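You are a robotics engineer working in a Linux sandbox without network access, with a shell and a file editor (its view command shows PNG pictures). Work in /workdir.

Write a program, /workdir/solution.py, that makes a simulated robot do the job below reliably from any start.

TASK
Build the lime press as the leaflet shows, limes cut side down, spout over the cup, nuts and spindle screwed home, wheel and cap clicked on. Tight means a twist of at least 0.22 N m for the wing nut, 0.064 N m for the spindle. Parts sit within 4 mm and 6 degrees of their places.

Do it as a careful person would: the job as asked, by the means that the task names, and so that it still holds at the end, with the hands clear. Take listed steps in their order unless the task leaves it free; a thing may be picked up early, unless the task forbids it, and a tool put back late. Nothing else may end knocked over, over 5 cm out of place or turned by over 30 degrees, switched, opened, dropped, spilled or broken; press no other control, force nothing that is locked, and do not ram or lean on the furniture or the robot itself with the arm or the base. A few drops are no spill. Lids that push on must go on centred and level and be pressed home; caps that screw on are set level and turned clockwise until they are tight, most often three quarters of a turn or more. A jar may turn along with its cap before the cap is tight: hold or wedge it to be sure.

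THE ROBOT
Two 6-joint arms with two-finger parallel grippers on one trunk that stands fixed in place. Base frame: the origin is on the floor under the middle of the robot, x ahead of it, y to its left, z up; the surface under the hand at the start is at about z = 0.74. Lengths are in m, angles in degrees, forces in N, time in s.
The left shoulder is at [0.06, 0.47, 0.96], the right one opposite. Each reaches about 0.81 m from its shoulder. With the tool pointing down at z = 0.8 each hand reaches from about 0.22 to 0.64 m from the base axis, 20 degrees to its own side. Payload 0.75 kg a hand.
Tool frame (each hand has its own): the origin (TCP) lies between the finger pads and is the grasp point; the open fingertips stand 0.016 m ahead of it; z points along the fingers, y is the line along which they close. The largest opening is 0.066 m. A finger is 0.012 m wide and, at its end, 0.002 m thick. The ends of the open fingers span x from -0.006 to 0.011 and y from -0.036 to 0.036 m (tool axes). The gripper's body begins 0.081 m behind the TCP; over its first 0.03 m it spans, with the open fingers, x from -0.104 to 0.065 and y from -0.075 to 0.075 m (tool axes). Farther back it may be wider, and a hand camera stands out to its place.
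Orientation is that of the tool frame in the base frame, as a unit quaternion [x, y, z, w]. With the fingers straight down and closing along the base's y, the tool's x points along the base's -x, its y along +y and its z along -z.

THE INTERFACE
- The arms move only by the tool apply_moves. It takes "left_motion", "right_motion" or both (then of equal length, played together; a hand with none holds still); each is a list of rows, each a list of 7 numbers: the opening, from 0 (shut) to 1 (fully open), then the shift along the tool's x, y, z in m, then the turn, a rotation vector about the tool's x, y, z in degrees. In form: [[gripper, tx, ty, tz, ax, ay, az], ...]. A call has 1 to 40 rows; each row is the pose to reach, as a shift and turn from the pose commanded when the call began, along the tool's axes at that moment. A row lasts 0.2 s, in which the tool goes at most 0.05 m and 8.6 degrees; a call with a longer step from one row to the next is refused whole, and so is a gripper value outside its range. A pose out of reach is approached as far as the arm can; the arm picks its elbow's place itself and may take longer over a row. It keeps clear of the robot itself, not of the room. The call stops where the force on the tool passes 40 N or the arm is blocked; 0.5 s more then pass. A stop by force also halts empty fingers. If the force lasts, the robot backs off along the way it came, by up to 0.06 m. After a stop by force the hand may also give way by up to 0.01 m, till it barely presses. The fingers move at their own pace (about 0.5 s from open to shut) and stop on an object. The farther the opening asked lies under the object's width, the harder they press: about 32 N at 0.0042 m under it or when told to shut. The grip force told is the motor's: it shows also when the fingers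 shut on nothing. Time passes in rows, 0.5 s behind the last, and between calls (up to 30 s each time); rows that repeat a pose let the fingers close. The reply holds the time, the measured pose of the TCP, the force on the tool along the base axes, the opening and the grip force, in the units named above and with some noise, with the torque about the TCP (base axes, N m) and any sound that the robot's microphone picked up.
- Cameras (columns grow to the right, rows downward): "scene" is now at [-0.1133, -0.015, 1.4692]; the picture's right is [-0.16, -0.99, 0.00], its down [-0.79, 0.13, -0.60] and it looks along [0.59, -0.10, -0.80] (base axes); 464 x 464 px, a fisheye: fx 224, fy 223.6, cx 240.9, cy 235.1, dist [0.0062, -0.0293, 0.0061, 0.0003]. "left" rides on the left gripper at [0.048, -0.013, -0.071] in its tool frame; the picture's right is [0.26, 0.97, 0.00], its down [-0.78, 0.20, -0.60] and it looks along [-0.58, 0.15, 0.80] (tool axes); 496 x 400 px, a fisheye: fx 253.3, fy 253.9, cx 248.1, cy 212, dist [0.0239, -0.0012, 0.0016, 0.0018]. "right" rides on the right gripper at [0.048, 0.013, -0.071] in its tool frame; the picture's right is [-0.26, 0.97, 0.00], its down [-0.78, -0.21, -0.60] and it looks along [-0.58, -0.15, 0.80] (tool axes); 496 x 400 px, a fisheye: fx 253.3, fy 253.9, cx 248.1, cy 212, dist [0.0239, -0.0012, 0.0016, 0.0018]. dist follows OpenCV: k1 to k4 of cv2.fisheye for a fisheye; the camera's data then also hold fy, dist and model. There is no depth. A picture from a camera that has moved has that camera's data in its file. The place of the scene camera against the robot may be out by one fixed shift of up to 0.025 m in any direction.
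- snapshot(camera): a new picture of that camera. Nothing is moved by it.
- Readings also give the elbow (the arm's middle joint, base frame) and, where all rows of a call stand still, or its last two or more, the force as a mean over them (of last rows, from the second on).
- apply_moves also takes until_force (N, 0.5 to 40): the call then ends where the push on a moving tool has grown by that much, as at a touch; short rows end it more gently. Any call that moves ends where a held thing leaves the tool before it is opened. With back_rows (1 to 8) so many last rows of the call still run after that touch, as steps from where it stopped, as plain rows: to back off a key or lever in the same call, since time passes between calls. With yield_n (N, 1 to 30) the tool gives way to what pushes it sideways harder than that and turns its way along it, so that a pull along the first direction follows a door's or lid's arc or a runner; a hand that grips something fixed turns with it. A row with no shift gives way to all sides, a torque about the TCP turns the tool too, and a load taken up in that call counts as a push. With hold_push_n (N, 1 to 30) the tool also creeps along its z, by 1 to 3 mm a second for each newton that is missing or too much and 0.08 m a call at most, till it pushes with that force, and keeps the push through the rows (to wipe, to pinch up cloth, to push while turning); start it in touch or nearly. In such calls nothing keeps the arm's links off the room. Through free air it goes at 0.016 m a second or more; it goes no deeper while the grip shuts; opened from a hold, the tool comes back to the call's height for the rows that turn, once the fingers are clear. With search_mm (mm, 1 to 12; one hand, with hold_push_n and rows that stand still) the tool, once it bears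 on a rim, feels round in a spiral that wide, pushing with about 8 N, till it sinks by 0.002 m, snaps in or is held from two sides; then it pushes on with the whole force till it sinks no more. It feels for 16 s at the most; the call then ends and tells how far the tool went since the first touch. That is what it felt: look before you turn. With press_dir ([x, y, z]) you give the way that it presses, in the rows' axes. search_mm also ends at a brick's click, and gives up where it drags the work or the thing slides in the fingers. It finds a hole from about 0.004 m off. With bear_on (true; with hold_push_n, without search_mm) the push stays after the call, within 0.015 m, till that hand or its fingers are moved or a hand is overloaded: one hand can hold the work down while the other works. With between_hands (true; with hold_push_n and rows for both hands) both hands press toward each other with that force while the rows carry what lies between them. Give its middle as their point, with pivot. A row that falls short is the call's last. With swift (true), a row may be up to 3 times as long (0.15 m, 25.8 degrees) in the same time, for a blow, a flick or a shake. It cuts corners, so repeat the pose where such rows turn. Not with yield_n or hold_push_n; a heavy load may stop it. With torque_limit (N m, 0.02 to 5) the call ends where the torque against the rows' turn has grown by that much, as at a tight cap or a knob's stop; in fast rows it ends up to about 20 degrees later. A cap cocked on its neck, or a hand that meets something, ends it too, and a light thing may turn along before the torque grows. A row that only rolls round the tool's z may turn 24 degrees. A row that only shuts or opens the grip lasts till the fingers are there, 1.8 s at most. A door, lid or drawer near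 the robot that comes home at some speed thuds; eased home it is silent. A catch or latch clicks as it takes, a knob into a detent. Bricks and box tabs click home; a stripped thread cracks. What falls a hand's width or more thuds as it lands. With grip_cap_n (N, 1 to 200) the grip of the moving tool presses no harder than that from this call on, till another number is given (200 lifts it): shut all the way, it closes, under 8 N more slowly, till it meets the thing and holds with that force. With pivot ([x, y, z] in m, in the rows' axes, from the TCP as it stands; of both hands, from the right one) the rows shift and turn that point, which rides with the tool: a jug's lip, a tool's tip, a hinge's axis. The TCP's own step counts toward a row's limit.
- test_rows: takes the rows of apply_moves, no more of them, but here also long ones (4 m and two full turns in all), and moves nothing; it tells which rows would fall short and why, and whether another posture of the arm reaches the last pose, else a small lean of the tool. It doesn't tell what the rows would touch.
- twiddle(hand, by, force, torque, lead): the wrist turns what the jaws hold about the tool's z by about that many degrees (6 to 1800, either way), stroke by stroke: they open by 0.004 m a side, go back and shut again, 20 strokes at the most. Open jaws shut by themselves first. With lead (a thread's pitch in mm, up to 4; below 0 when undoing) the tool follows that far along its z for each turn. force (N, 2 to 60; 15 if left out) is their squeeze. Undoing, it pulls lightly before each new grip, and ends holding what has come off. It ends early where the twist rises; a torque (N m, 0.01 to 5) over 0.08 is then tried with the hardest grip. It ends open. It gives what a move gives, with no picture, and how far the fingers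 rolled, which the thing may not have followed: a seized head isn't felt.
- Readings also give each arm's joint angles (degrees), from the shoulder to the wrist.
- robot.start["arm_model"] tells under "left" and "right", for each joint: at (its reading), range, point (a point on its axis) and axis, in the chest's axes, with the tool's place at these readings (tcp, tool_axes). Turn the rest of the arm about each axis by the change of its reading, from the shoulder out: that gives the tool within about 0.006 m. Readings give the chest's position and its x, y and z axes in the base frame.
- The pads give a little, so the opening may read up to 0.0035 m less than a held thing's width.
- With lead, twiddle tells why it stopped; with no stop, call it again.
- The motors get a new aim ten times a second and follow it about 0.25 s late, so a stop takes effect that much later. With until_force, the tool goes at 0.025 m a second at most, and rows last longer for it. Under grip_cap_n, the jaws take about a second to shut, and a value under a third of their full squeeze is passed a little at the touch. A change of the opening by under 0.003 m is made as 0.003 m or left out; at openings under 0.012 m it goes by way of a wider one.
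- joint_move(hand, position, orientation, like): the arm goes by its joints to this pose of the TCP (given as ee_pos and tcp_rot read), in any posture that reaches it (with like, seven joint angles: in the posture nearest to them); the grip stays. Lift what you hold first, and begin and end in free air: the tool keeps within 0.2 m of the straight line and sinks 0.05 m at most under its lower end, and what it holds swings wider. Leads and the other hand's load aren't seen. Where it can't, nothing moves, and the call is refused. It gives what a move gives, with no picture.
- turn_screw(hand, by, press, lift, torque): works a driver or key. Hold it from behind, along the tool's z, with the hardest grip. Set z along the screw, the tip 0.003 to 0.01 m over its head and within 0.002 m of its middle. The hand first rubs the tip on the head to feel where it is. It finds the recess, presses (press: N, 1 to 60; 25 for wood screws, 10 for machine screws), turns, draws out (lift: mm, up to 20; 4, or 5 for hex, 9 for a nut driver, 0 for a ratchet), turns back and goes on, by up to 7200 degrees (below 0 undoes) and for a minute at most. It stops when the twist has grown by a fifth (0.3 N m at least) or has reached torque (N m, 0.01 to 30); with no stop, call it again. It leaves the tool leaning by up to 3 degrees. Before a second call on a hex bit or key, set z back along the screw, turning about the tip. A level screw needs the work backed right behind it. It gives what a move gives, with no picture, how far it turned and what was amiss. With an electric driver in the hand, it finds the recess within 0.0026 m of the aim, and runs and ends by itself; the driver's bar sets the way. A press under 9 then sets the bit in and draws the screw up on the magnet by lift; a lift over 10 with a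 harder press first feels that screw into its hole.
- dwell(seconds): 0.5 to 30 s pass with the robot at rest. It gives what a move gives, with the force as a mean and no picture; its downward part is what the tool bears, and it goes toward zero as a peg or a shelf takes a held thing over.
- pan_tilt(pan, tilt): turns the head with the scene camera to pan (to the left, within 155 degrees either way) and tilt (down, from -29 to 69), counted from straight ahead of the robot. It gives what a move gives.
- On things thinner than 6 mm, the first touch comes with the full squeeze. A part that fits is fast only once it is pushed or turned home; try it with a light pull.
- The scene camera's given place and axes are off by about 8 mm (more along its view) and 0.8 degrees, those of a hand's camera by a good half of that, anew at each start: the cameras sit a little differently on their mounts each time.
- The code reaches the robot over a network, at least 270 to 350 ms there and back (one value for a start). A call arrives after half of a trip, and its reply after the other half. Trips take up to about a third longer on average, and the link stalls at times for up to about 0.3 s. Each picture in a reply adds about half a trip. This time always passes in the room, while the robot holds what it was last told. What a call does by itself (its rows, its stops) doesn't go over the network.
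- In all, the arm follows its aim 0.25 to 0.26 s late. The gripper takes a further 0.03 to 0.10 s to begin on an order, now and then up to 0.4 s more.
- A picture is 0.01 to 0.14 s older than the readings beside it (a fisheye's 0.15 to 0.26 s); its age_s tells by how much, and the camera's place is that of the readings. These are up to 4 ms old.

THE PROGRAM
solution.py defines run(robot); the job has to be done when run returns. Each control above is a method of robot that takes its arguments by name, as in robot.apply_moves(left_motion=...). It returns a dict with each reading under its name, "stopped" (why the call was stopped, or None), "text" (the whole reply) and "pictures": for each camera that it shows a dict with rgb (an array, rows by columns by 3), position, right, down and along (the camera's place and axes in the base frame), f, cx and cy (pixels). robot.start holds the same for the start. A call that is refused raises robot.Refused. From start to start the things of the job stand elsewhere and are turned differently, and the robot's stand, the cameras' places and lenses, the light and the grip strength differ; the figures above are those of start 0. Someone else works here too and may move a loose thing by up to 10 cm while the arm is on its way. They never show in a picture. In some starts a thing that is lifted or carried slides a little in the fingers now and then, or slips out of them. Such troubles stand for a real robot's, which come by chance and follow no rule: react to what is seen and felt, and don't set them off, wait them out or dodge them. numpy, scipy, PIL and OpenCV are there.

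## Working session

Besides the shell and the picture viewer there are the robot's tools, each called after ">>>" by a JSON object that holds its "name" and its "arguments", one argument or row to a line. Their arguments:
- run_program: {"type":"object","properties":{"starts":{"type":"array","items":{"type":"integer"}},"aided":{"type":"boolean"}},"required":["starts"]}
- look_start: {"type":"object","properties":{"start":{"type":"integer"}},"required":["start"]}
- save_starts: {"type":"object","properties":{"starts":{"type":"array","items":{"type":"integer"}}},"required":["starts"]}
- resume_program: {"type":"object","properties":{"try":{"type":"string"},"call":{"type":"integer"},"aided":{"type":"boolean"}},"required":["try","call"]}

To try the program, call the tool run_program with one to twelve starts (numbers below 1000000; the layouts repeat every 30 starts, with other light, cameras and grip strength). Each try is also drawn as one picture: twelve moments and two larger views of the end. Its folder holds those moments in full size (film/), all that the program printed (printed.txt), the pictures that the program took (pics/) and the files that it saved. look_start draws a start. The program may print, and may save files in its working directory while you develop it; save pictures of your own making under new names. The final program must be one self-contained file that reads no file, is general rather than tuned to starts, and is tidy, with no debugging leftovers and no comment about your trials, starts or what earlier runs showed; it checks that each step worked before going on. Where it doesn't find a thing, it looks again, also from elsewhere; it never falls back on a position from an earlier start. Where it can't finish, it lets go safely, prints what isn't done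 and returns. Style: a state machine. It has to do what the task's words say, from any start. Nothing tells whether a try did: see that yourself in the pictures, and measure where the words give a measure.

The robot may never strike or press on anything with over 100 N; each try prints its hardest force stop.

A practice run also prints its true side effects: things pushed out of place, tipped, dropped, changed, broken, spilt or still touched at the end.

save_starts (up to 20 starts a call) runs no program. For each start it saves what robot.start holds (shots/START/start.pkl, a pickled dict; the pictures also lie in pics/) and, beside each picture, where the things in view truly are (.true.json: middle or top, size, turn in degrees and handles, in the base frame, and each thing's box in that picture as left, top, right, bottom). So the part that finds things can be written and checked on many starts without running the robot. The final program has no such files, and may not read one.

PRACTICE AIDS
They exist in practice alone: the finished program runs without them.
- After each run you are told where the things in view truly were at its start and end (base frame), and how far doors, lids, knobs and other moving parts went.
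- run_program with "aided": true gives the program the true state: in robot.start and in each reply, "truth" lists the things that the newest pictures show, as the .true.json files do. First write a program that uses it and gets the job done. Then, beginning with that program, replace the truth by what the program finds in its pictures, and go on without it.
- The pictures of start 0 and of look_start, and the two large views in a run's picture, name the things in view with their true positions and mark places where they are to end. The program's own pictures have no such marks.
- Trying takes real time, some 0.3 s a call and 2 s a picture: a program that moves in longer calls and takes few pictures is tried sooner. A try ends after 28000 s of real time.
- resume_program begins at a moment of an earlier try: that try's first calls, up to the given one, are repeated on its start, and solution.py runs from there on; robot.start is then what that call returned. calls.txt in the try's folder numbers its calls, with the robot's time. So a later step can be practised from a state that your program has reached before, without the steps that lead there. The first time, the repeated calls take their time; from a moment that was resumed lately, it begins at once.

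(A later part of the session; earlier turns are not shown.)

>>> {"name": "run_program", "arguments": {
  "starts": [0,1,2,3,4]
}}

```text
start 0: the program ran to its end; ended at 177 s after 63 calls; force stops 0; side effects: none; picture: runs/041_start0/film.png
truly, at the start (base frame, m): screw press base middle [0.397, 0.083, 0.837], turned -88.0 degrees; juice cup middle [0.22, -0.076, 0.76], turned 32.0 degrees; pip strainer middle [0.262, 0.252, 0.751], turned -103.0 degrees; juice pan middle [0.433, 0.302, 0.754], turned -85.0 degrees; slotted press ring middle [0.464, 0.468, 0.765], turned 86.0 degrees; brass sieve middle [0.311, 0.543, 0.752], turned -69.0 degrees; lime half middle [0.226, 0.108, 0.753], turned 24.0 degrees; lime half middle [0.223, -0.21, 0.761], turned 65.0 degrees; lime half middle [0.446, -0.39, 0.753], turned 23.0 degrees; press plate middle [0.237, 0.391, 0.759], turned -97.0 degrees; crossbar middle [0.365, -0.211, 0.75], turned -90.0 degrees; brass sleeve middle [0.54, 0.011, 0.765], turned 100.0 degrees; washer middle [0.447, -0.22, 0.757], turned -90.0 degrees; brass sleeve middle [0.316, -0.175, 0.765], turned 30.0 degrees; washer middle [0.447, -0.26, 0.757], turned -90.0 degrees; wing nut middle [0.369, -0.455, 0.748], turned -150.0 degrees
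truly, at the end (base frame, m): screw press base middle [0.397, 0.083, 0.837], turned -88.0 degrees; juice cup middle [0.22, -0.076, 0.76], turned 32.0 degrees; pip strainer middle [0.262, 0.252, 0.751], turned -103.0 degrees; juice pan middle [0.488, 0.329, 0.754], turned -52.0 degrees; slotted press ring middle [0.46, 0.475, 0.765], turned 84.0 degrees; brass sieve middle [0.311, 0.543, 0.752], turned -69.0 degrees; lime half middle [0.226, 0.108, 0.753], turned 24.0 degrees; lime half middle [0.223, -0.21, 0.761], turned 65.0 degrees; lime half middle [0.446, -0.39, 0.753], turned 23.0 degrees; press plate middle [0.237, 0.391, 0.759], turned -97.0 degrees; crossbar middle [0.365, -0.211, 0.75], turned -90.0 degrees; brass sleeve middle [0.54, 0.011, 0.765], turned 100.0 degrees; brass sleeve middle [0.316, -0.175, 0.765], turned 30.0 degrees; wing nut middle [0.369, -0.455, 0.748], turned -150.0 degrees; wing nut middle [0.503, -0.251, 0.756], turned -127.0 degrees; spindle middle [0.646, -0.313, 0.753], turned -89.0 degrees
put_down: the pan has slipped out of the fingers
clock 176.1 calls 63 cpu 91 real 272 MB 664

start 1: the program ran to its end; ended at 186 s after 68 calls; force stops 0; side effects: sp plate is still touched; picture: runs/041_start1/film.png
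truly, at the start (base frame, m): screw press base middle [0.436, -0.009, 0.837], turned -94.0 degrees; juice cup middle [0.253, -0.038, 0.76], turned -22.0 degrees; pip strainer middle [0.268, 0.084, 0.751], turned -160.0 degrees; juice pan middle [0.481, 0.216, 0.754], turned -91.0 degrees; slotted press ring middle [0.632, 0.4, 0.765], turned -65.0 degrees; brass sieve middle [0.393, 0.457, 0.752], turned 61.0 degrees; lime half middle [0.29, -0.527, 0.753], turned -19.0 degrees; lime half middle [0.244, -0.332, 0.757], turned 13.0 degrees; lime half middle [0.404, -0.497, 0.753], turned 62.0 degrees; press plate middle [0.291, 0.249, 0.759], turned -120.0 degrees; crossbar middle [0.384, -0.291, 0.75], turned -83.0 degrees; brass sleeve middle [0.584, -0.033, 0.765], turned 145.0 degrees; washer middle [0.497, -0.32, 0.757], turned -90.0 degrees; brass sleeve middle [0.576, -0.237, 0.773], turned -76.0 degrees; washer middle [0.497, -0.36, 0.757], turned -90.0 degrees; wing nut middle [0.444, -0.332, 0.748], turned -83.0 degrees
truly, at the end (base frame, m): screw press base middle [0.436, -0.009, 0.837], turned -94.0 degrees; juice cup middle [0.253, -0.038, 0.76], turned -22.0 degrees; pip strainer middle [0.268, 0.084, 0.751], turned -160.0 degrees; juice pan middle [0.528, 0.498, 0.754], turned -31.0 degrees; slotted press ring middle [0.632, 0.4, 0.765], turned -65.0 degrees; brass sieve middle [0.393, 0.457, 0.752], turned 61.0 degrees; lime half middle [0.29, -0.527, 0.753], turned -19.0 degrees; lime half middle [0.244, -0.332, 0.757], turned 13.0 degrees; lime half middle [0.404, -0.497, 0.753], turned 62.0 degrees; press plate middle [0.29, 0.249, 0.783], turned -121.0 degrees; crossbar middle [0.384, -0.291, 0.75], turned -83.0 degrees; brass sleeve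 middle [0.584, -0.033, 0.765], turned 145.0 degrees; washer middle [0.497, -0.32, 0.757], turned -90.0 degrees; brass sleeve middle [0.576, -0.237, 0.773], turned -76.0 degrees; washer middle [0.497, -0.36, 0.757], turned -90.0 degrees; wing nut middle [0.444, -0.332, 0.748], turned -83.0 degrees
clock 185.4 calls 68 cpu 78 real 267 MB 659

start 2: the program ran to its end; ended at 195 s after 66 calls; force stops 0; side effects: none; picture: runs/041_start2/film.png
truly, at the start (base frame, m): screw press base middle [0.52, 0.08, 0.837], turned -86.0 degrees; juice cup middle [0.308, 0.012, 0.76], turned -81.0 degrees; pip strainer middle [0.338, 0.208, 0.751], turned 26.0 degrees; juice pan middle [0.564, 0.305, 0.754], turned -91.0 degrees; slotted press ring middle [0.683, 0.475, 0.765], turned -68.0 degrees; brass sieve middle [0.427, 0.514, 0.752], turned 55.0 degrees; lime half middle [0.372, -0.39, 0.753], turned 163.0 degrees; lime half middle [0.387, -0.184, 0.761], turned -140.0 degrees; lime half middle [0.292, -0.324, 0.753], turned -98.0 degrees; press plate middle [0.382, 0.352, 0.759], turned -82.0 degrees; crossbar middle [0.48, -0.326, 0.75], turned 91.0 degrees; brass sleeve middle [0.464, -0.097, 0.765], turned -164.0 degrees; washer middle [0.547, -0.22, 0.757], turned -90.0 degrees; brass sleeve middle [0.613, -0.241, 0.773], turned -54.0 degrees; washer middle [0.547, -0.26, 0.757], turned -90.0 degrees; wing nut middle [0.342, -0.074, 0.748], turned 80.0 degrees
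truly, at the end (base frame, m): screw press base middle [0.52, 0.08, 0.837], turned -86.0 degrees; juice cup middle [0.308, 0.012, 0.76], turned -81.0 degrees; pip strainer middle [0.338, 0.208, 0.751], turned 26.0 degrees; juice pan middle [0.635, 0.291, 0.754], turned -2.0 degrees; slotted press ring middle [0.683, 0.475, 0.765], turned -68.0 degrees; brass sieve middle [0.427, 0.514, 0.752], turned 55.0 degrees; lime half middle [0.372, -0.39, 0.753], turned 163.0 degrees; lime half middle [0.387, -0.184, 0.761], turned -140.0 degrees; lime half middle [0.292, -0.324, 0.753], turned -98.0 degrees; press plate middle [0.382, 0.352, 0.759], turned -82.0 degrees; crossbar middle [0.48, -0.326, 0.75], turned 91.0 degrees; brass sleeve middle [0.464, -0.097, 0.765], turned -164.0 degrees; brass sleeve middle [0.613, -0.241, 0.773], turned -54.0 degrees; washer middle [0.547, -0.26, 0.757], turned -90.0 degrees; wing nut middle [0.342, -0.074, 0.748], turned 80.0 degrees; wing nut middle [0.28, -0.105, 0.748], turned -99.0 degrees
clock 194.3 calls 66 cpu 69 real 251 MB 637

start 3: the program ran to its end; ended at 187 s after 64 calls; force stops 0; side effects: none; picture: runs/041_start3/film.png
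truly, at the start (base frame, m): screw press base middle [0.433, 0.09, 0.837], turned -90.0 degrees; juice cup middle [0.267, 0.031, 0.76], turned -37.0 degrees; pip strainer middle [0.271, 0.151, 0.751], turned -86.0 degrees; juice pan middle [0.472, 0.307, 0.754], turned -92.0 degrees; slotted press ring middle [0.602, 0.496, 0.765], turned -15.0 degrees; brass sieve middle [0.362, 0.529, 0.752], turned 136.0 degrees; lime half middle [0.295, -0.094, 0.757], turned -33.0 degrees; lime half middle [0.344, -0.395, 0.753], turned 75.0 degrees; lime half middle [0.332, -0.259, 0.761], turned 95.0 degrees; press plate middle [0.307, 0.334, 0.759], turned -89.0 degrees; crossbar middle [0.411, -0.201, 0.75], turned -82.0 degrees; brass sleeve middle [0.571, 0.024, 0.765], turned -79.0 degrees; washer middle [0.497, -0.22, 0.757], turned -90.0 degrees; brass sleeve middle [0.662, -0.344, 0.765], turned 119.0 degrees; washer middle [0.497, -0.26, 0.757], turned -90.0 degrees; wing nut middle [0.68, -0.126, 0.748], turned 112.0 degrees
truly, at the end (base frame, m): screw press base middle [0.433, 0.09, 0.837], turned -90.0 degrees; juice cup middle [0.267, 0.031, 0.76], turned -37.0 degrees; pip strainer middle [0.271, 0.151, 0.751], turned -86.0 degrees; juice pan middle [0.459, 0.409, 0.754], turned -90.0 degrees; slotted press ring middle [0.602, 0.496, 0.765], turned -15.0 degrees; brass sieve middle [0.362, 0.529, 0.752], turned 136.0 degrees; lime half middle [0.295, -0.094, 0.757], turned -33.0 degrees; lime half middle [0.344, -0.395, 0.753], turned 75.0 degrees; lime half middle [0.332, -0.259, 0.761], turned 95.0 degrees; press plate middle [0.307, 0.334, 0.759], turned -89.0 degrees; crossbar middle [0.411, -0.201, 0.75], turned -82.0 degrees; brass sleeve middle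 [0.662, -0.344, 0.765], turned 119.0 degrees; wing nut middle [0.299, -0.201, 0.756], turned -8.0 degrees; spindle middle [0.541, -0.051, 0.754], turned 75.0 degrees; hand wheel middle [0.531, -0.398, 0.748], turned -6.0 degrees; end cap middle [0.25, -0.268, 0.749], turned 131.0 degrees
clock 186.2 calls 64 cpu 78 real 263 MB 666

start 4: the program ran to its end; ended at 191 s after 61 calls; force stops 0; side effects: sp pan is still touched; picture: runs/041_start4/film.png
truly, at the start (base frame, m): screw press base middle [0.478, -0.067, 0.837], turned 2.0 degrees; juice cup middle [0.39, -0.237, 0.76], turned -125.0 degrees; pip strainer middle [0.363, 0.095, 0.751], turned 96.0 degrees; juice pan middle [0.533, 0.16, 0.754], turned -98.0 degrees; slotted press ring middle [0.557, 0.347, 0.765], turned -176.0 degrees; brass sieve middle [0.393, 0.39, 0.752], turned -139.0 degrees; lime half middle [0.361, -0.573, 0.753], turned -97.0 degrees; lime half middle [0.531, -0.572, 0.753], turned -114.0 degrees; press plate middle [0.36, 0.202, 0.759], turned -90.0 degrees; crossbar middle [0.485, -0.319, 0.75], turned -88.0 degrees; brass sleeve middle [0.43, -0.37, 0.765], turned 11.0 degrees; washer middle [0.547, -0.37, 0.757], turned -90.0 degrees; brass sleeve middle [0.637, -0.147, 0.765], turned -173.0 degrees; washer middle [0.547, -0.41, 0.757], turned -90.0 degrees; wing nut middle [0.447, -0.47, 0.748], turned 179.0 degrees; wing nut middle [0.304, -0.207, 0.748], turned 142.0 degrees
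truly, at the end (base frame, m): screw press base middle [0.478, -0.067, 0.837], turned 2.0 degrees; juice cup middle [0.39, -0.237, 0.76], turned -125.0 degrees; pip strainer middle [0.363, 0.095, 0.751], turned 96.0 degrees; juice pan middle [0.529, 0.163, 0.768], turned -98.0 degrees; slotted press ring middle [0.557, 0.347, 0.765], turned -176.0 degrees; brass sieve middle [0.393, 0.39, 0.752], turned -139.0 degrees; lime half middle [0.361, -0.573, 0.753], turned -97.0 degrees; lime half middle [0.662, -0.565, 0.753], turned 40.0 degrees; lime half middle [0.531, -0.572, 0.753], turned -114.0 degrees; press plate middle [0.36, 0.202, 0.759], turned -90.0 degrees; crossbar middle [0.485, -0.319, 0.75], turned -88.0 degrees; brass sleeve middle [0.43, -0.37, 0.765], turned 11.0 degrees; washer middle [0.547, -0.37, 0.757], turned -90.0 degrees; washer middle [0.547, -0.41, 0.757], turned -90.0 degrees; wing nut middle [0.447, -0.47, 0.748], turned 179.0 degrees; wing nut middle [0.304, -0.207, 0.748], turned 142.0 degrees
clock 190.8 calls 61 cpu 76 real 253 MB 637
```

```bash
cd /workdir; cat tmp/mon.txt; tail -n2 runs/041*/printed.txt
```

```text
13:12:49 333 0.65 20
13:12:59 335 0.55 20
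13:13:09 576 0.46 20 14 105 15 105 15 100 15 98
13:13:19 592 0.39 20 14 108 14 107 14 107 14 107
13:13:29 658 0.40 20 14 110 14 109 14 109 14 109 15 106
13:13:39 663 0.34 20 14 112 14 112 14 112 14 112 15 108
13:13:49 671 0.29 20 14 114 14 113 14 113 14 113 15 110
13:13:59 1170 1.03 20 14 236 14 231 15 176 14 232 15 113
13:14:09 1158 2.18 20 14 236 14 175 15 190 14 219 15 238
13:14:19 1186 3.07 20 14 267 14 214 15 225 14 222 15 193
13:14:29 1656 4.05 20 14 387 14 342 15 348 14 313 15 195
13:14:39 2217 4.74 20 14 484 14 474 15 464 14 433 15 293
13:14:49 2580 5.32 20 14 536 14 524 15 518 14 520 15 416
13:14:59 2771 5.96 20 14 561 14 547 15 567 14 544 15 475
13:15:10 2891 6.28 20 14 585 14 569 15 567 14 569 15 523
13:15:20 2990 6.31 20 14 585 14 592 15 591 14 593 15 546
13:15:30 3132 6.58 20 14 634 14 637 15 621 14 593 15 569
13:15:40 3247 6.79 20 14 659 14 637 15 665 14 618 15 592
13:15:50 3111 6.90 20 14 659 14 412 15 665 14 667 15 637
13:16:00 2556 6.45 20 14 416 14 412 15 370 14 667 15 637
13:16:10 2166 6.00 20 14 416 14 412 15 399 14 424 15 412
13:16:20 2177 5.23 20 14 416 14 431 15 399 14 424 15 412
13:16:30 2180 4.74 20 14 416 14 431 15 402 14 424 15 412
13:16:41 2173 4.71 20 14 416 14 431 15 402 14 424 15 412
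13:16:51 2194 4.67 20 14 416 14 431 15 402 14 424 15 425
13:17:01 2199 4.26 20 14 416 14 431 15 402 14 424 15 425
13:17:11 2131 3.83 20 14 416 14 431 15 339 14 424 15 425
13:17:21 1768 3.48 20 14 416 15 15 339 14 424 15 425
13:17:31 1763 3.02 20 14 416 15 339 14 424 15 425
13:17:41 670 2.71 20 14 15 339 15
==> runs/041_start0/printed.txt <==
put_down: the pan has slipped out of the fingers
clock 176.1 calls 63 cpu 91 real 272 MB 664

==> runs/041_start1/printed.txt <==
clock 185.4 calls 68 cpu 78 real 267 MB 659

==> runs/041_start2/printed.txt <==
clock 194.3 calls 66 cpu 69 real 251 MB 637

==> runs/041_start3/printed.txt <==
clock 186.2 calls 64 cpu 78 real 263 MB 666

==> runs/041_start4/printed.txt <==
clock 190.8 calls 61 cpu 76 real 253 MB 637
```

```bash
cd /workdir; pkill -f mon.sh; tail -qn1 runs/03[2-8]*/printed.txt; cat src/20_view.py; grep -n "cached_property" -A3 src/15_shapes.py src/16_parts.py | head -60
```

```text
clock 2411.8 calls 1025 cpu 182 real 2087
clock 2613.2 calls 1105 cpu 214 real 2433
clock 2604.9 calls 1151 cpu 218 real 2493
clock 2471.3 calls 1058 cpu 199 real 2265
clock 2685.3 calls 1129 cpu 220 real 2238
clock 2617.0 calls 1118 cpu 231 real 2238
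clock 2556.4 calls 1098 cpu 300 real 2092


# ---------------------------------------------------------------- pictures

def given_camera(picture):
    axes = np.column_stack([picture["right"], picture["down"], picture["along"]])
    return pose(picture["position"], Rotation.from_matrix(axes).as_matrix())


def above(value, limit, width):
    """A soft step from 0 to 1."""
    return np.clip(0.5 + (value - limit) / width, 0, 1)


def tints(image, window):
    """How well each pixel fits each colour, from 0 to 1; the window spans the surroundings, in pixels."""
    image = np.clip(image, 0, 255).astype(np.uint8)
    red, green, blue = np.log(image + np.float32(8)).transpose(2, 0, 1)
    usual = np.log(cv2.medianBlur(image, window | 1) + np.float32(8)).transpose(2, 0, 1)
    warm, yellow, dark = red - green, green - blue, usual[0] - red
    unlike = np.maximum(above(dark, 0.14, 0.16), above(usual[0] - usual[2] - red + blue, 0.14, 0.16))
    greenish, dull = above(-warm, 0.08, 0.15), above(0.17, np.abs(warm - 0.13), 0.1) * above(-yellow, -0.45, 0.2)
    return {"green": greenish * above(-yellow, -0.85, 0.3), "lime": greenish * above(yellow, 0.8, 0.3),
            "red": above(warm, 0.7, 0.3), "brass": above(warm, 0.03, 0.1) * above(yellow, 0.95, 0.4),
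            "black": dull * above(dark, 0.6, 0.5), "steel": dull * unlike,
            "wood": above(warm, 0.14, 0.1) * above(yellow, 0.48, 0.2),
            "white": above(-yellow, -0.1, 0.1) * above(red, 5.2, 0.3),
            "paper": above(-warm, -0.1, 0.08) * above(-yellow, -0.3, 0.15) * (1 - greenish)}


def edge_tensor(image):
    """The colour gradient's structure tensor (xx, xy, yy), scaled by the brightness around."""
    image = cv2.GaussianBlur(image.astype(np.float32), (0, 0), 0.6)
    scale = 1 / (cv2.GaussianBlur(image.mean(2), (0, 0), 4) + 60)
    across, down = (cv2.Scharr(image, -1, *order) / 32 * scale[..., None] for order in ((1, 0), (0, 1)))
    return np.stack([(across * across).mean(2), (across * down).mean(2), (down * down).mean(2)], -1)


class View:
    """A fisheye picture with the pose of its camera."""

    def __init__(self, picture, arm=None):
        self.rgb = np.asarray(picture["rgb"], np.uint8)
        self.focal = np.array([picture["f"], picture["fy"]])
        self.centre = np.array([picture["cx"], picture["cy"]])
        self.dist = np.array(picture["dist"])
        self.arm, self.frame, self.load = arm, given_camera(picture), []
        if arm:
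            self.motor, self.opening = arm.motor.copy(), arm.opening
            self.locate()

    def locate(self):
        self.tool = self.arm.tool_at(self.arm.true_angles(self.motor))
        self.frame = self.tool @ self.arm.mount

    @property
    def eye(self):
        return self.frame[:3, 3]

    def stretch(self, angle):
        square, k = angle * angle, self.dist
        return 1 + square * (k[0] + square * (k[1] + square * (k[2] + square * k[3])))

    def pixels(self, points, frame=None):
        frame = self.frame if frame is None else frame
        local = (points - frame[:3, 3]) @ frame[:3, :3]
        across = np.hypot(local[..., 0], local[..., 1]) + 1e-12
        angle = np.minimum(np.arctan2(across, local[..., 2]), 1.5)
        return self.centre + self.focal * local[..., :2] * (angle * self.stretch(angle) / across)[..., None]

    def local_rays(self, pixels):
        flat = (pixels - self.centre) / self.focal
        bent = angle = length(flat)
        for _ in range(5):
            angle = bent / self.stretch(angle)
        return np.concatenate([unit(flat) * np.sin(angle)[..., None], np.cos(angle)[..., None]], -1)

    def on_level(self, pixels, height):
        rays = self.local_rays(np.asarray(pixels, float)) @ self.frame[:3, :3].T
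        return self.eye + rays * (height - self.eye[2]) / np.minimum(rays[..., 2:], -1e-3)

    def sample(self, image, pixels):
        """Bilinear values of an image at pixels of shape (rows, columns, 2)."""
        return cv2.remap(image, pixels.astype(np.float32), None, cv2.INTER_LINEAR)

    @cached_property
    def gradients(self):
        return edge_tensor(self.rgb)

    @cached_property
    def tints(self):
        return tints(self.rgb, 71)

    def edge_strength(self, pixels, normals, offsets):
        """From 0 to 1, how plain an edge runs across each normal at each offset along it."""
        scan = pixels[:, None] + normals[:, None] * offsets[:, None]
        xx, xy, yy = cv2.split(cv2.remap(self.gradients, scan.astype(np.float32), None, cv2.INTER_CUBIC))
        nx, ny = normals.T[..., None]
        across = np.maximum(nx * nx * xx + 2 * nx * ny * xy + ny * ny * yy, 0)
        strength = np.maximum(np.sqrt(across) - np.sqrt(np.maximum(xx + yy - across, 0)), 0)
        return strength / (strength + 0.03)

    def shows(self, pixels):
        columns, rows = np.clip(np.round(pixels), 0, np.array(self.clear_mask.shape[::-1]) - 1).astype(int).T
        return self.clear_mask[rows, columns] > 0

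    @cached_property
    def clear_mask(self):
        """Where neither the lens's rim nor a finger is."""
        rows, columns = self.rgb.shape[:2]
        mask = np.zeros((rows, columns), np.uint8)
        cv2.circle(mask, tuple(np.round(self.centre).astype(int).tolist()), int(self.focal[0] * 1.06), 1, -1)
        mask[:2] = mask[-2:] = mask[:, :2] = mask[:, -2:] = 0
        if self.arm:
            cover = np.zeros_like(mask)
            for side, piece in itertools.product((1, -1), FINGER_PIECES):
                corners = on_finger(piece, side, self.opening)
                dense = np.concatenate([np.linspace(a, b, 6) for a, b in itertools.combinations(corners, 2)])
                cv2.fillConvexPoly(cover, cv2.convexHull(self.pixels(dense, self.arm.mount).astype(np.int32)), 1)
            mask[cv2.dilate(cover, np.ones((5, 5), np.uint8)) > 0] = 0
        return mask


# Finger outlines in mm and tool axes, y counted from the fingertip's inner face.
FINGER_EDGES = [[(-1.27, -0.05, 16), (-25.21, 6.66, -50)],
                [(9.0, 0, 16), (-1.27, -0.05, 16)],
                [(8.38, 2.25, 16), (16.67, 19.92, -25)]]
FINGER_PIECES = [[(-1.3, 0, 16), (9, 0, 16), (8.4, 2.3, 16), (-1.3, 2.3, 16), (-29, 7.7, -60), (-29, 24, -60),
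                  (21, 5.5, -40), (19.5, 26, -40)],
                 [(21, 5.5, -40), (19.5, 26, -40), (33, 7, -52), (33, 26, -52), (33, 7.5, -66), (33, 26, -66),
                  (-29, 7.7, -60), (-29, 26, -60), (0, 9, -90), (0, 26, -90)]]


def on_finger(points_mm, side, opening):
    return (np.array(points_mm) * MM + [0, opening / 2, 0]) * [1, side, 1]
```

```bash
cd /workdir; cat src/60_plan.py
```

```text
# ---------------------------------------------------------------- keeping clear

def skin(sections, spacing):
    """Points (m) on a solid given in mm by its cross-sections: z, least and most x, least and most y."""
    sections, points = np.array(sections, float), []
    for z in np.linspace(sections[0, 0], sections[-1, 0], int(np.ptp(sections[:, 0]) / spacing) + 2):
        x0, x1, y0, y1 = (np.interp(-z, -sections[:, 0], column) for column in sections[:, 1:].T)
        xs, ys = (np.linspace(low, high, int((high - low) / 9) + 2) for low, high in ((x0, x1), (y0, y1)))
        points += [(x, y, z) for x in xs for y in ys if z == sections[0, 0] or x in (x0, x1) or y in (y0, y1)]
    return np.array(points) * MM


FINGER = skin([(16, -1.3, 9, 0, 2.3), (-36, -21, 23, 5, 25), (-50, -26, 28, 6, 26), (-70, -23, 23, 6, 26)], 6)
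GRIPPER = np.concatenate([skin(sections, 12) for sections in (
    [(-70, -26, 26, -80, 80), (-104, -26, 26, -80, 80)], [(-68, 30, 62, -27, 27), (-82, 30, 70, -27, 27)],
    [(-91, -95, -30, -27, 27), (-108, -109, -30, -27, 27), (-135, -111, -30, -27, 27)],
    [(-128, -38, 38, -38, 38), (-210, -38, 38, -38, 38)])])
MARGINS = np.array([0, 2, 4, 7, 11, 18])
TALLEST_LOOSE = 0.045
MAP_CORNER, MAP_SIZE = np.array([0, -0.85]), (960, 1800)


def hand_points(opening):
    finger = FINGER + [0, opening / 2, 0]
    return np.concatenate([finger, finger * [1, -1, 1], GRIPPER])


def map_cells(points):
    return tuple(np.clip((points[..., k] - MAP_CORNER[k]) / MM + 0.5, 0, MAP_SIZE[k] - 1).astype(np.int32)
                 for k in range(2))


def height_map(things):
    """The height of the things over the table in cells of a millimetre, in steps of a tenth."""
    heights = np.zeros(MAP_SIZE, np.int16)
    for thing in things:
        points = np.concatenate([thing.points, carry(thing.frame, thing.kind.edge_points)])
        own, cells = np.zeros_like(heights), map_cells(points)
        np.maximum.at(own, cells, ((points[:, 2] - TABLE) / MM * 10).astype(np.int16))
        window = tuple(slice(max(cell.min() - 35, 0), cell.max() + 35) for cell in cells)
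        kernel = np.ones((int(3 * thing.kind.spacing / MM) | 1,) * 2, np.uint8)
        heights[window] = np.maximum(heights[window], cv2.morphologyEx(own[window], cv2.MORPH_CLOSE, kernel))
    return heights


def widened(image, by):
    return cv2.dilate(image, cv2.getStructuringElement(cv2.MORPH_ELLIPSE, (2 * by + 1, 2 * by + 1)))


class Terrain:
    """What stands on the table, what is planned to, and the robot's trunk, as height maps widened by margins."""

    def __init__(self, things, arms, planned=()):
        heights = height_map(things)
        if planned:
            heights = np.maximum(heights, widened(height_map(planned), 8))
        heights[:175] = np.maximum(heights[:175], 1050)
        for arm in arms:
            cv2.circle(heights, tuple(int(cell) for cell in map_cells(arm.shoulder)[::-1]), 110, 2700, -1)
        self.maps = [heights]
        for step in np.diff(MARGINS):
            self.maps.append(widened(self.maps[-1], int(step)))

    def gaps(self, points, level=0):
        """How high points are over what lies under them."""
        return points[..., 2] - TABLE - self.maps[level][map_cells(points)] * (MM / 10)

    def room(self, arm, q, points):
        """The widest margin (mm) that points riding on the tool have in each posture, or -1."""
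        elbow, wrist, _, tools = chain(arm.shoulder, q)
        along, across = np.array(list(itertools.product(np.linspace(0, 0.6, 8), (-0.025, 0, 0.025)))).T[..., None]
        sideways = unit(np.cross(elbow - wrist, Z))
        forearm = wrist[:, None] + along * (elbow - wrist)[:, None] + across * sideways[:, None] - 0.05 * Z
        room = np.full(len(q), -1)
        for first in range(0, len(q), 1000):
            left = np.arange(first, min(first + 1000, len(q)))
            left = left[self.gaps(forearm[left], -1).min(1) > 0]
            placed = carry(tools[left].astype(np.float32), points).astype(np.float32)
            for level, margin in enumerate(MARGINS):
                clear = self.gaps(placed, level).min(1, initial=1) > -1.2 * MM
                left, placed = left[clear], placed[clear]
                room[left] = margin
        return room


def raised(arm, q, height):
    """The posture with the tool at a height, drawn toward the shoulder as far as the reach demands."""
    tool = arm.tool_at(q)
    tool[2, 3] = max(height, tool[2, 3])
    wrist = tool[:3, 3] - HAND * tool[:3, 2] - arm.shoulder
    most = np.sqrt(max(max(WRIST_REACH, length(chain(arm.shoulder, q)[1] - arm.shoulder)) ** 2 - wrist[2] ** 2, 0))
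    tool[:2, 3] -= unit(wrist[:2]) * max(length(wrist[:2]) - most, 0)
    up = arm.solve(tool)
    up[5] = q[5] + wrap(up[5] - q[5])
    return np.clip(up, np.minimum(JOINT_LOW, q), np.maximum(JOINT_HIGH, q))


def joint_line(arm, start, end, step=0.028):
    """Postures between two, the first left out."""
    tools = arm.tool_at(np.linspace(start, end, 9))
    way = length(np.diff(tools[:, :3, 3], axis=0)).sum()
    spin = length(rotation_vector(np.swapaxes(tools[:-1, :3, :3], 1, 2) @ tools[1:, :3, :3])).sum()
    return np.linspace(start, end, int(max(way / step, spin / (7 * DEG))) + 2)[1:]


def route(arm, start, goal, terrain, points):
    """Postures that take points riding on the tool up, over whatever is in the way, and down to a goal."""
    heights = [arm.tool_at(q)[2, 3] for q in (start, goal)]
    for level in max(heights) + np.array([0, 0.025, 0.05, 0.08, 0.11, 0.15, 0.19, 0.24, 0.3]):
        up, down = ([raised(arm, q, z) for z in np.linspace(low, level, int((level - low) / 0.025) + 2)]
                    for q, low in zip((start, goal), heights))
        if np.isnan([up[-1], down[-1]]).any():
            break
        across = joint_line(arm, up[-1], down[-1], 0.015)
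        swept_points = carry(arm.tool_at(across), points)
        lowest = terrain.gaps(swept_points, -1).min()
        if len(across) > 5:
            lowest = min(lowest, swept_points[..., 2].min() - TABLE - TALLEST_LOOSE)
        if lowest > 14 * MM and terrain.room(arm, np.array([*up[3:], *across, *down[1:]]), points).min() >= 0:
            rise, fall = (leg[1:] if level > low + 2 * MM else [] for leg, low in zip((up, down), heights))
            return np.array([*rise, *rise[-1:], *joint_line(arm, up[-1], down[-1]), *fall[::-1], goal])
    raise Failed(f"the {arm.side} arm has no free way")


# ---------------------------------------------------------------- planning transfers

FINGER_GAP, TIGHT_GAP, RELEASE_GAP = 7 * MM, 3.5 * MM, 2 * MM
BRUSHING = np.array([2, 4, 6]) * MM


def opening_for(grasp, gap=FINGER_GAP):
    return min(grasp.width + 2 * gap, FULL_OPENING)


def posture_cost(arm, tools, rise):
    """How awkward it is for an arm to come down by a height onto tool poses."""
    q, above_q = arm.solve(tools), arm.solve(shifted(tools, rise * Z))
    margin = np.minimum(joint_margin(q), joint_margin(above_q)) / DEG
    lean = angle_between(tools[..., :3, 2], -Z) / DEG
    cost = (np.maximum(20 - margin, 0) / 10) ** 2 + (lean / 40) ** 2 + (q[..., 3] / 1.5) ** 2 + (q[..., 5] / 4) ** 2
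    return q, np.where(margin > 2, cost, np.inf)


def grasp_costs(arm, name, frames, terrain, gap=TIGHT_GAP, rise=0.04, along=np.zeros(3)):
    """For each frame of a part and each grasp, the least cost over the part's symmetries, and that symmetry.
    Fingers that close along a given direction cost less."""
    grasps = GRASPS[name]
    tools = frames[:, None, None] @ symmetries(name)[:, None] @ np.array([grasp.tool for grasp in grasps])
    costs = np.full(tools.shape[:3], np.inf)
    slant = np.abs(tools[..., 2, 1])
    usable = (tools[..., 2, 2] < -0.45) & (slant < np.where(np.arange(len(frames)) == 0, 0.75, 0.1)[:, None, None])
    for index, grasp in enumerate(grasps):
        chosen = usable[:, :, index]
        q, cost = posture_cost(arm, tools[:, :, index][chosen], rise)
        able = np.isfinite(cost)
        room = terrain.room(arm, q[able], hand_points(opening_for(grasp, gap)))
        cost[able] += np.where(room < 0, np.inf, 16 / (room + 2.0))
        costs[:, :, index][chosen] = cost + grasp.cost + (slant[:, :, index][chosen] / 0.3) ** 2
    costs -= 15 * (tools[..., :3, 1] @ along) ** 2
    return costs.min(1), costs.argmin(1)


def within_reach(name, frames, arms, terrain):
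    """For each frame of a part, whether an arm can take it from there."""
    return np.any([np.isfinite(grasp_costs(arm, name, frames, terrain)[0]).any(1) for arm in arms], 0)


def can_take(thing, arms, terrain):
    return within_reach(thing.name, thing.frame[None], arms, terrain)[0]


def terrain_in_turn(name, site, things, arms):
    """The fixtures, and the press on a site as far as it is built when the last part of a name has its turn."""
    press = [Thing("base", site)]
    last = max(index for index, seat in enumerate(SEATS) if seat.name == name)
    press += [Thing(seat.name, seat.on(press[0])) for seat in SEATS[:last]]
    return Terrain([thing for thing in things if thing.name in FIXTURES], arms, press)


def staging_frames(thing, arms, taken, area):
    """Ways to put a thing down for a while: where both arms reach, near the building arm, and near the thing."""
    kind, taken = thing.kind, taken.copy()
    (x0, x1), (y0, y1) = map_cells(area)
    taken[:x0] = taken[x1:] = taken[:, :y0] = taken[:, y1:] = True
    free = cv2.distanceTransform((~taken).astype(np.uint8), cv2.DIST_L2, 3) * MM
    spots = np.array(list(itertools.product(*[np.arange(low, high, 0.02) for low, high in area.T])))
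    shapes = []
    for rest in kind.rests[thing.name == "spindle":]:
        sweep = 2 * np.pi / (len(symmetries(thing.name)) if rest[2, 2] > 0.99 else 1)
        shapes += [kind.resting(turn(Z, yaw) @ rest, np.zeros(2))
                   for yaw in np.arange(0, sweep - DEG, min(sweep / 12, 30 * DEG) if sweep > 1 else 1)]
    shapes, shifts = np.array(shapes), np.column_stack([spots, np.zeros(len(spots))])
    outlines = carry(shapes, kind.points[::len(kind.points) // 120 + 1])
    spare = np.array([free[map_cells(outline + shifts[:, None])].min(1) for outline in outlines])
    roomiest = np.where(spare.max(0) > 0.013, np.minimum(spare.max(0), 0.04), -np.inf)
    reach = np.array([length(spots - arm.shoulder[:2]) for arm in arms])
    away, chosen = length(spots - thing.middle[:2]), set()
    for rank, count in ((reach.max(0), 7), (np.abs(reach[0] - 0.42) + 0.3 * away, 4),
                        (away + np.maximum(reach.min(0) - 0.5, 0), 3)):
        rank = rank - 1.5 * roomiest
        for _ in range(count):
            chosen.add(index := rank.argmin())
            rank[length(spots - spots[index]) < 0.03] += 1
    frames = [shifted(shape, shifts[index]) for index in chosen for shape in shapes[spare[:, index] > 0.013]]
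    return np.array(frames).reshape(-1, 4, 4)


@dataclass
class Transfer:
    """One arm takes a thing by a grasp and puts it down; the turns pick among the thing's symmetries."""
    arm: Arm
    thing: Thing
    seat: Seat = None
    grasp: Grasp = None
    start_turn: np.ndarray = field(default_factory=pose)
    end_turn: np.ndarray = field(default_factory=pose)
    goal: np.ndarray = None


def plan_transfer(thing, seat, base, arms, terrain, staging, mishaps, at_once=True):
    """The first of the cheapest transfers that bring a thing to its seat, by way of staging frames if need be.
    Where nothing else will do, the back of a finger may brush what stands beside the thing."""
    name, grasps, turns = thing.name, GRASPS[thing.name], symmetries(thing.name)
    frames = np.concatenate([thing.frame[None], staging])
    seating = np.array([grasp.seating for grasp in grasps])
    goal = seat.on(base)
    last, last_turn = grasp_costs(arms[0], name, shifted(goal, Z * seat.release * MM)[None], terrain, RELEASE_GAP,
                                  (25 + seat.entry - seat.release) * MM)
    last = last[0] + seating if at_once else seating
    costs, best_turns = zip(*[grasp_costs(arm, name, frames, terrain) for arm in arms])
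    for arm, cost, best_turn in zip(arms, costs, best_turns):
        for overlap in BRUSHING:
            shut = np.isinf(cost[0])
            brushing, brushing_turn = grasp_costs(arm, name, frames[:1], terrain, TIGHT_GAP - overlap)
            cost[0, shut], best_turn[0, shut] = brushing[0, shut] + 20 + 3 * overlap / MM, brushing_turn[0, shut]
        cost += [3 * mishaps[arm, grasp] for grasp in grasps]
    direct = costs[0] + last
    remaining = direct.min(1)
    moves = np.array([(cost[:, None] + cost).min(-1) for cost in costs]) + 5
    moves += 2 * length(frames[:, None, :3, 3] - frames[:, :3, 3])
    moves[:, :, 0] = np.inf
    for _ in range(2):
        remaining = np.minimum(remaining, (moves + remaining).min((0, 2)))
    first = moves[:, 0] + remaining
    if at_once and direct[0].min() <= first.min() and np.isfinite(direct[0].min()):
        g = direct[0].argmin()
        return Transfer(arms[0], thing, seat, grasps[g], turns[best_turns[0][0, g]], turns[last_turn[0, g]])
    if not np.isfinite(first.min()):
        raise Lost(thing, "can't be brought to its place as it seems to lie")
    a, f = np.unravel_index(first.argmin(), first.shape)
    g = (costs[a][0] + costs[a][f]).argmin()
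    start_turn, goal = turns[best_turns[a][0, g]], frames[f] @ turns[best_turns[a][f, g]]
    return Transfer(arms[a], thing, None, grasps[g], start_turn, goal=goal)


def plan_put_down(transfer, terrain, frames):
    """The transfer that sets a thing, held as it is, on the handiest of some frames."""
    arm, name = transfer.arm, transfer.thing.name
    costs, turns = (table[:, GRASPS[name].index(transfer.grasp)] for table in grasp_costs(arm, name, frames, terrain))
    best = (costs + 10 * length(frames[:, :3, 3] - arm.tool[:3, 3])).argmin()
    if not np.isfinite(costs[best]):
        raise Failed(f"there is no place to put the {name} down")
    return replace(transfer, seat=None, goal=frames[best] @ symmetries(name)[turns[best]])


# ---------------------------------------------------------------- planning where the base stands

ROD_HOLD = 168


def base_awkwardness(frames, arm):
    """How far the building arm is from easy reach of a base; infinite where it can't work on it."""
    spots = carry(frames, np.array([(0, 0, 0), (0, -POST_SPAN, 0), (0, POST_SPAN, 0), (CUP_AHEAD, 0, 0)]) * MM)
    reach = length(spots[..., :2] - arm.shoulder[:2])
    spare = np.minimum(np.array([0.515, 0.53, 0.53, 0.57]) - reach, reach - 0.27).min(-1)
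    return np.where(spare > 0, (np.maximum(0.05 - spare, 0) / 0.02) ** 2, np.inf)


def slide(start, end, count=12):
    """Frames of the base on its way over the table."""
    share = np.linspace(0, 1, count)
    spin = wrap(bearing(end[:3, 0]) - bearing(start[:3, 0]))
    return pose(start[:3, 3] + share[:, None] * (end - start)[:3, 3], turn(Z, share * spin) @ start[:3, :3])


def swept(frames, points):
    """Which points the base's plate passes over on its way, with a margin that grows along it."""
    corners = np.array(rounded(BASE_OUTLINE, 25))[::3] * MM
    normals = unit(np.roll(corners, -1, 0) - corners)[:, ::-1] * [1, -1]
    inside = np.zeros(len(points), bool)
    for back, margin in zip(inverse(frames), np.linspace(4 * MM, 18 * MM, len(frames))):
        inside |= (carry(back, points)[:, :2] @ normals.T - (corners * normals).sum(1)).max(1) < margin
    return inside


def swept_cells(frames):
    cells = np.argwhere(np.ones((MAP_SIZE[0] // 4, MAP_SIZE[1] // 4))) * 4 * MM + MAP_CORNER + 2 * MM
    inside = swept(frames, np.column_stack([cells, np.full(len(cells), TABLE)]))
    return np.kron(inside.reshape(MAP_SIZE[0] // 4, -1), np.ones((4, 4), bool))


def rod_holds(frames, arms, terrain):
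    """The cost, and for each arm the tool's pose in the base's frame, of the best two-handed hold along a way."""
    options = []
    for arm in arms:
        holds = np.array([pose((0, y * MM, 0)) @ grasp.tool for y in POSTS
                          for grasp in pinches((0, 0, ROD_HOLD), 7.6, 8, (35, 45, 55), yaws=range(0, 360, 15))])
        q, cost = posture_cost(arm, frames[::len(frames) // 4, None] @ holds, 0.045)
        cost = cost.max(0)
        for index in np.flatnonzero(np.isfinite(cost)):
            if terrain.room(arm, q[:, index], hand_points(0.03)).min() < MARGINS[-2]:
                cost[index] = np.inf
        options.append([(cost[index], holds[index]) for index in np.argsort(cost)[:12] if np.isfinite(cost[index])])
    hand = hand_points(0.03)[::6]
    for (a, first), (b, second) in sorted(itertools.product(*options), key=lambda pair: pair[0][0] + pair[1][0]):
        if length(carry(first, hand)[:, None] - carry(second, hand)).min() > 0.035:
            return a + b, (first, second)
    return np.inf, None


def plan_drag(base, things, arms, area):
    """Frames that take the base to where the left arm can build on it, with the least to clear out of the way."""
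    grid = np.array(list(itertools.product(np.arange(0.28, 0.6, 0.015), np.arange(0, 0.4, 0.015),
                                           np.arange(-90, 91, 10) * DEG)))
    ends = pose(np.column_stack([grid[:, :2], np.full(len(grid), base.frame[2, 3])]),
                turn(Z, grid[:, 2]) @ base.frame[:3, :3])
    rods = carry(ends, np.array([(0, y, 0) for y in POSTS]) * MM)
    stretch = np.maximum(length(rods[..., :2] - arms[1].shoulder[:2]).min(1) - 0.67, 0)
    crowding = np.maximum(0.115 - rods[..., 1].min(1), 0)
    cost = (base_awkwardness(ends, arms[0]) + (stretch / 0.025) ** 2 + (crowding / 0.025) ** 2
            + 12 * length(grid[:, :2] - base.frame[:2, 3]) + 1.5 * grid[:, 2] ** 2)
    cost[carry(ends, base.kind.corners[::9])[..., 0].min(1) < area[0, 0] - 0.005] = np.inf
    others = [thing for thing in things if thing is not base]
    outlines = [thing.points[::len(thing.points) // 150 + 1] for thing in others]
    owners = np.repeat(np.arange(len(others)), [len(outline) for outline in outlines])
    tolls = np.array([np.inf if thing.name in FIXTURES else 2 for thing in others])
    tried = [index for index in np.argsort(cost)[:500] if np.isfinite(cost[index])]
    for index in tried:
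        cost[index] += tolls[np.unique(owners[swept(slide(base.frame, ends[index]), np.concatenate(outlines))])].sum()
    fixtures = [thing for thing in others if thing.name in FIXTURES]
    terrain, before = Terrain(fixtures, arms), Terrain([base, *fixtures], arms)
    shut_in = [thing for thing in others
               if thing not in fixtures and not can_take(thing, arms, before) and can_take(thing, arms, terrain)]
    for index in sorted(tried, key=lambda index: cost[index])[:40]:
        frames, after = slide(base.frame, ends[index]), Terrain(fixtures, arms, [Thing("base", ends[index])])
        if np.isfinite(cost[index]) and all(can_take(thing, arms, after) for thing in shut_in):
            if rod_holds(frames, arms, terrain)[0] < 9:
                return frames
    raise Failed("there is no way to bring the base within reach")
```

```bash
cd /workdir; cat det.py | head -40; grep -n "def survey_run" -A14 off.py; grep -n "def calibrated" -A14 off.py; grep -n "tints\|\.image" src/*.py | grep -v "^src/20_view"
```

```text
import off,press as P,numpy as np,sys,time,pickle
NAMES={'screw press base':'base','juice cup':'cup','pip strainer':'strainer','juice pan':'pan','slotted press ring':'ring','brass sieve':'sieve','lime half':'lime','press plate':'plate','brass sleeve':'sleeve','wing nut':'nut','hand wheel':'wheel','end cap':'cap'}
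def truth(k): return sorted([(NAMES.get(t['name'],t['name']),np.array(t['centre']),t) for t in off.things(k)],key=lambda x:x[0]!='base')
ALL=[n for n in P.KINDS for _ in range(P.COUNTS.get(n,1))]
def mid(t): return P.carry(t.frame,(t.kind.corners.min(0)+t.kind.corners.max(0))/2)
def things(k):
    out=[]
    for n,f,s in pickle.load(open(f'/workdir/tmp/det{k}.pkl','rb'))[0]: out.append(P.Thing(n,f));out[-1].score=s
    return out
if __name__=='__main__':
  for k in eval(sys.argv[1]):
    a,V=off.calibrated(off.survey_run(k));T=truth(k);t0=time.time();area=P.WORK_AREA.copy();area[0,0]=P.table_edge(V)-0.03
    known=P.find(ALL,V,[],area)
    T=[(nn,c+mid(known[0])-T[0][1],t) for nn,c,t in T]
    miss=[(nn,round(min([P.length(c-mid(th))*1e3 for th in known if th.name==nn]+[999]))) for nn,c,_ in T]
    print(k,f'{time.time()-t0:.0f}s','wrong',[m for m in miss if m[1]>12],'missing',[n for n in set(ALL) if ALL.count(n)>sum(t.name==n for t in known)],'weak',[(t.name,round(t.score,2)) for t in known if t.score<0.28],flush=True)
    pickle.dump(([(t.name,t.frame,t.score) for t in known],area[0,0]+0.03),open(f'tmp/det{k}.pkl','wb'))
68:def survey_run(k):
69-    return os.path.basename([d for d in sorted(glob.glob(f'/workdir/runs/0*_start{k}')) if os.path.basename(d)[:3] in ('007','011','012','013')][0])
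70-def ck(run,n):
71-    """job dict of a checkpoint"""
72-    import dev
73-    dev.CLASSES.update(Arm=P.Arm,Thing=P.Thing,Transfer=P.Transfer,Grasp=P.Grasp,View=P.View)
74-    class Un(pickle.Unpickler):
75-        def persistent_load(s,p): return None if p=='robot' else P.SEATS[p[1]] if p[0]=='seat' else P.GRASPS[p[1]][p[2]]
76-    return Un(open(f'{rundir(run)}/ck_{n}.pkl','rb')).load()[1]
27:def calibrated(run,extra=None,hi=40):
28-    """arms and views of a survey run, calibration cached"""
29-    arms,views=load(run,hi=hi);f=f'/workdir/tmp/cal_{os.path.basename(rundir(run))}.pkl'
30-    if not os.path.exists(f):
31-        P.calibrate(arms,views);pickle.dump(([(a.offset,a.sag,a.mount) for a in arms],[v.frame for v in views]),open(f,'wb'))
32-    c,fr=pickle.load(open(f,'rb'))
33-    for a,(o,s,m) in zip(arms,c): a.offset,a.sag,a.mount=o,s,m
34-    for v,k in zip(views,fr): v.locate();v.frame=k
35-    return arms,views
36-def rect(v,o,ex,ey,w,h,s):
37-    """picture laid on the plane through o (centre), ex to the right, ey up; w,h in mm; s px/mm"""
38-    gx=(np.arange(int(w*s))+.5)/s-w/2;gy=h/2-(np.arange(int(h*s))+.5)/s
39-    pts=np.array(o)+(gx[None,:,None]*np.array(ex)+gy[:,None,None]*np.array(ey))*1e-3
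40-    return cv2.remap(np.ascontiguousarray(v.rgb[...,::-1]),v.pixels(pts).astype(np.float32),None,cv2.INTER_CUBIC)
41-def tile(ims,cols,out='/workdir/tmp/a.png'):
src/50_find.py:41:        self.image = total[..., :3] / total[..., 3:] * 255
src/50_find.py:42:        self.tints = tints(self.image, 61)
src/50_find.py:43:        xx, xy, yy = cv2.split(edge_tensor(self.image))
src/50_find.py:49:        self.tints["steel"] = 0.3 * self.tints["steel"] * ~blind + above(clutter, 0.22, 0.3)
src/50_find.py:77:        layers = cv2.GaussianBlur(np.dstack([self.edges, self.tints[kind.colour]]), (0, 0), 0.8 * shrink)
src/50_find.py:112:            found += list(view.sample(view.tints[thing.kind.colour], view.pixels(seen)[None])[0])
src/50_find.py:241:    tone = np.log(chart.image[..., 1] + 20)
```

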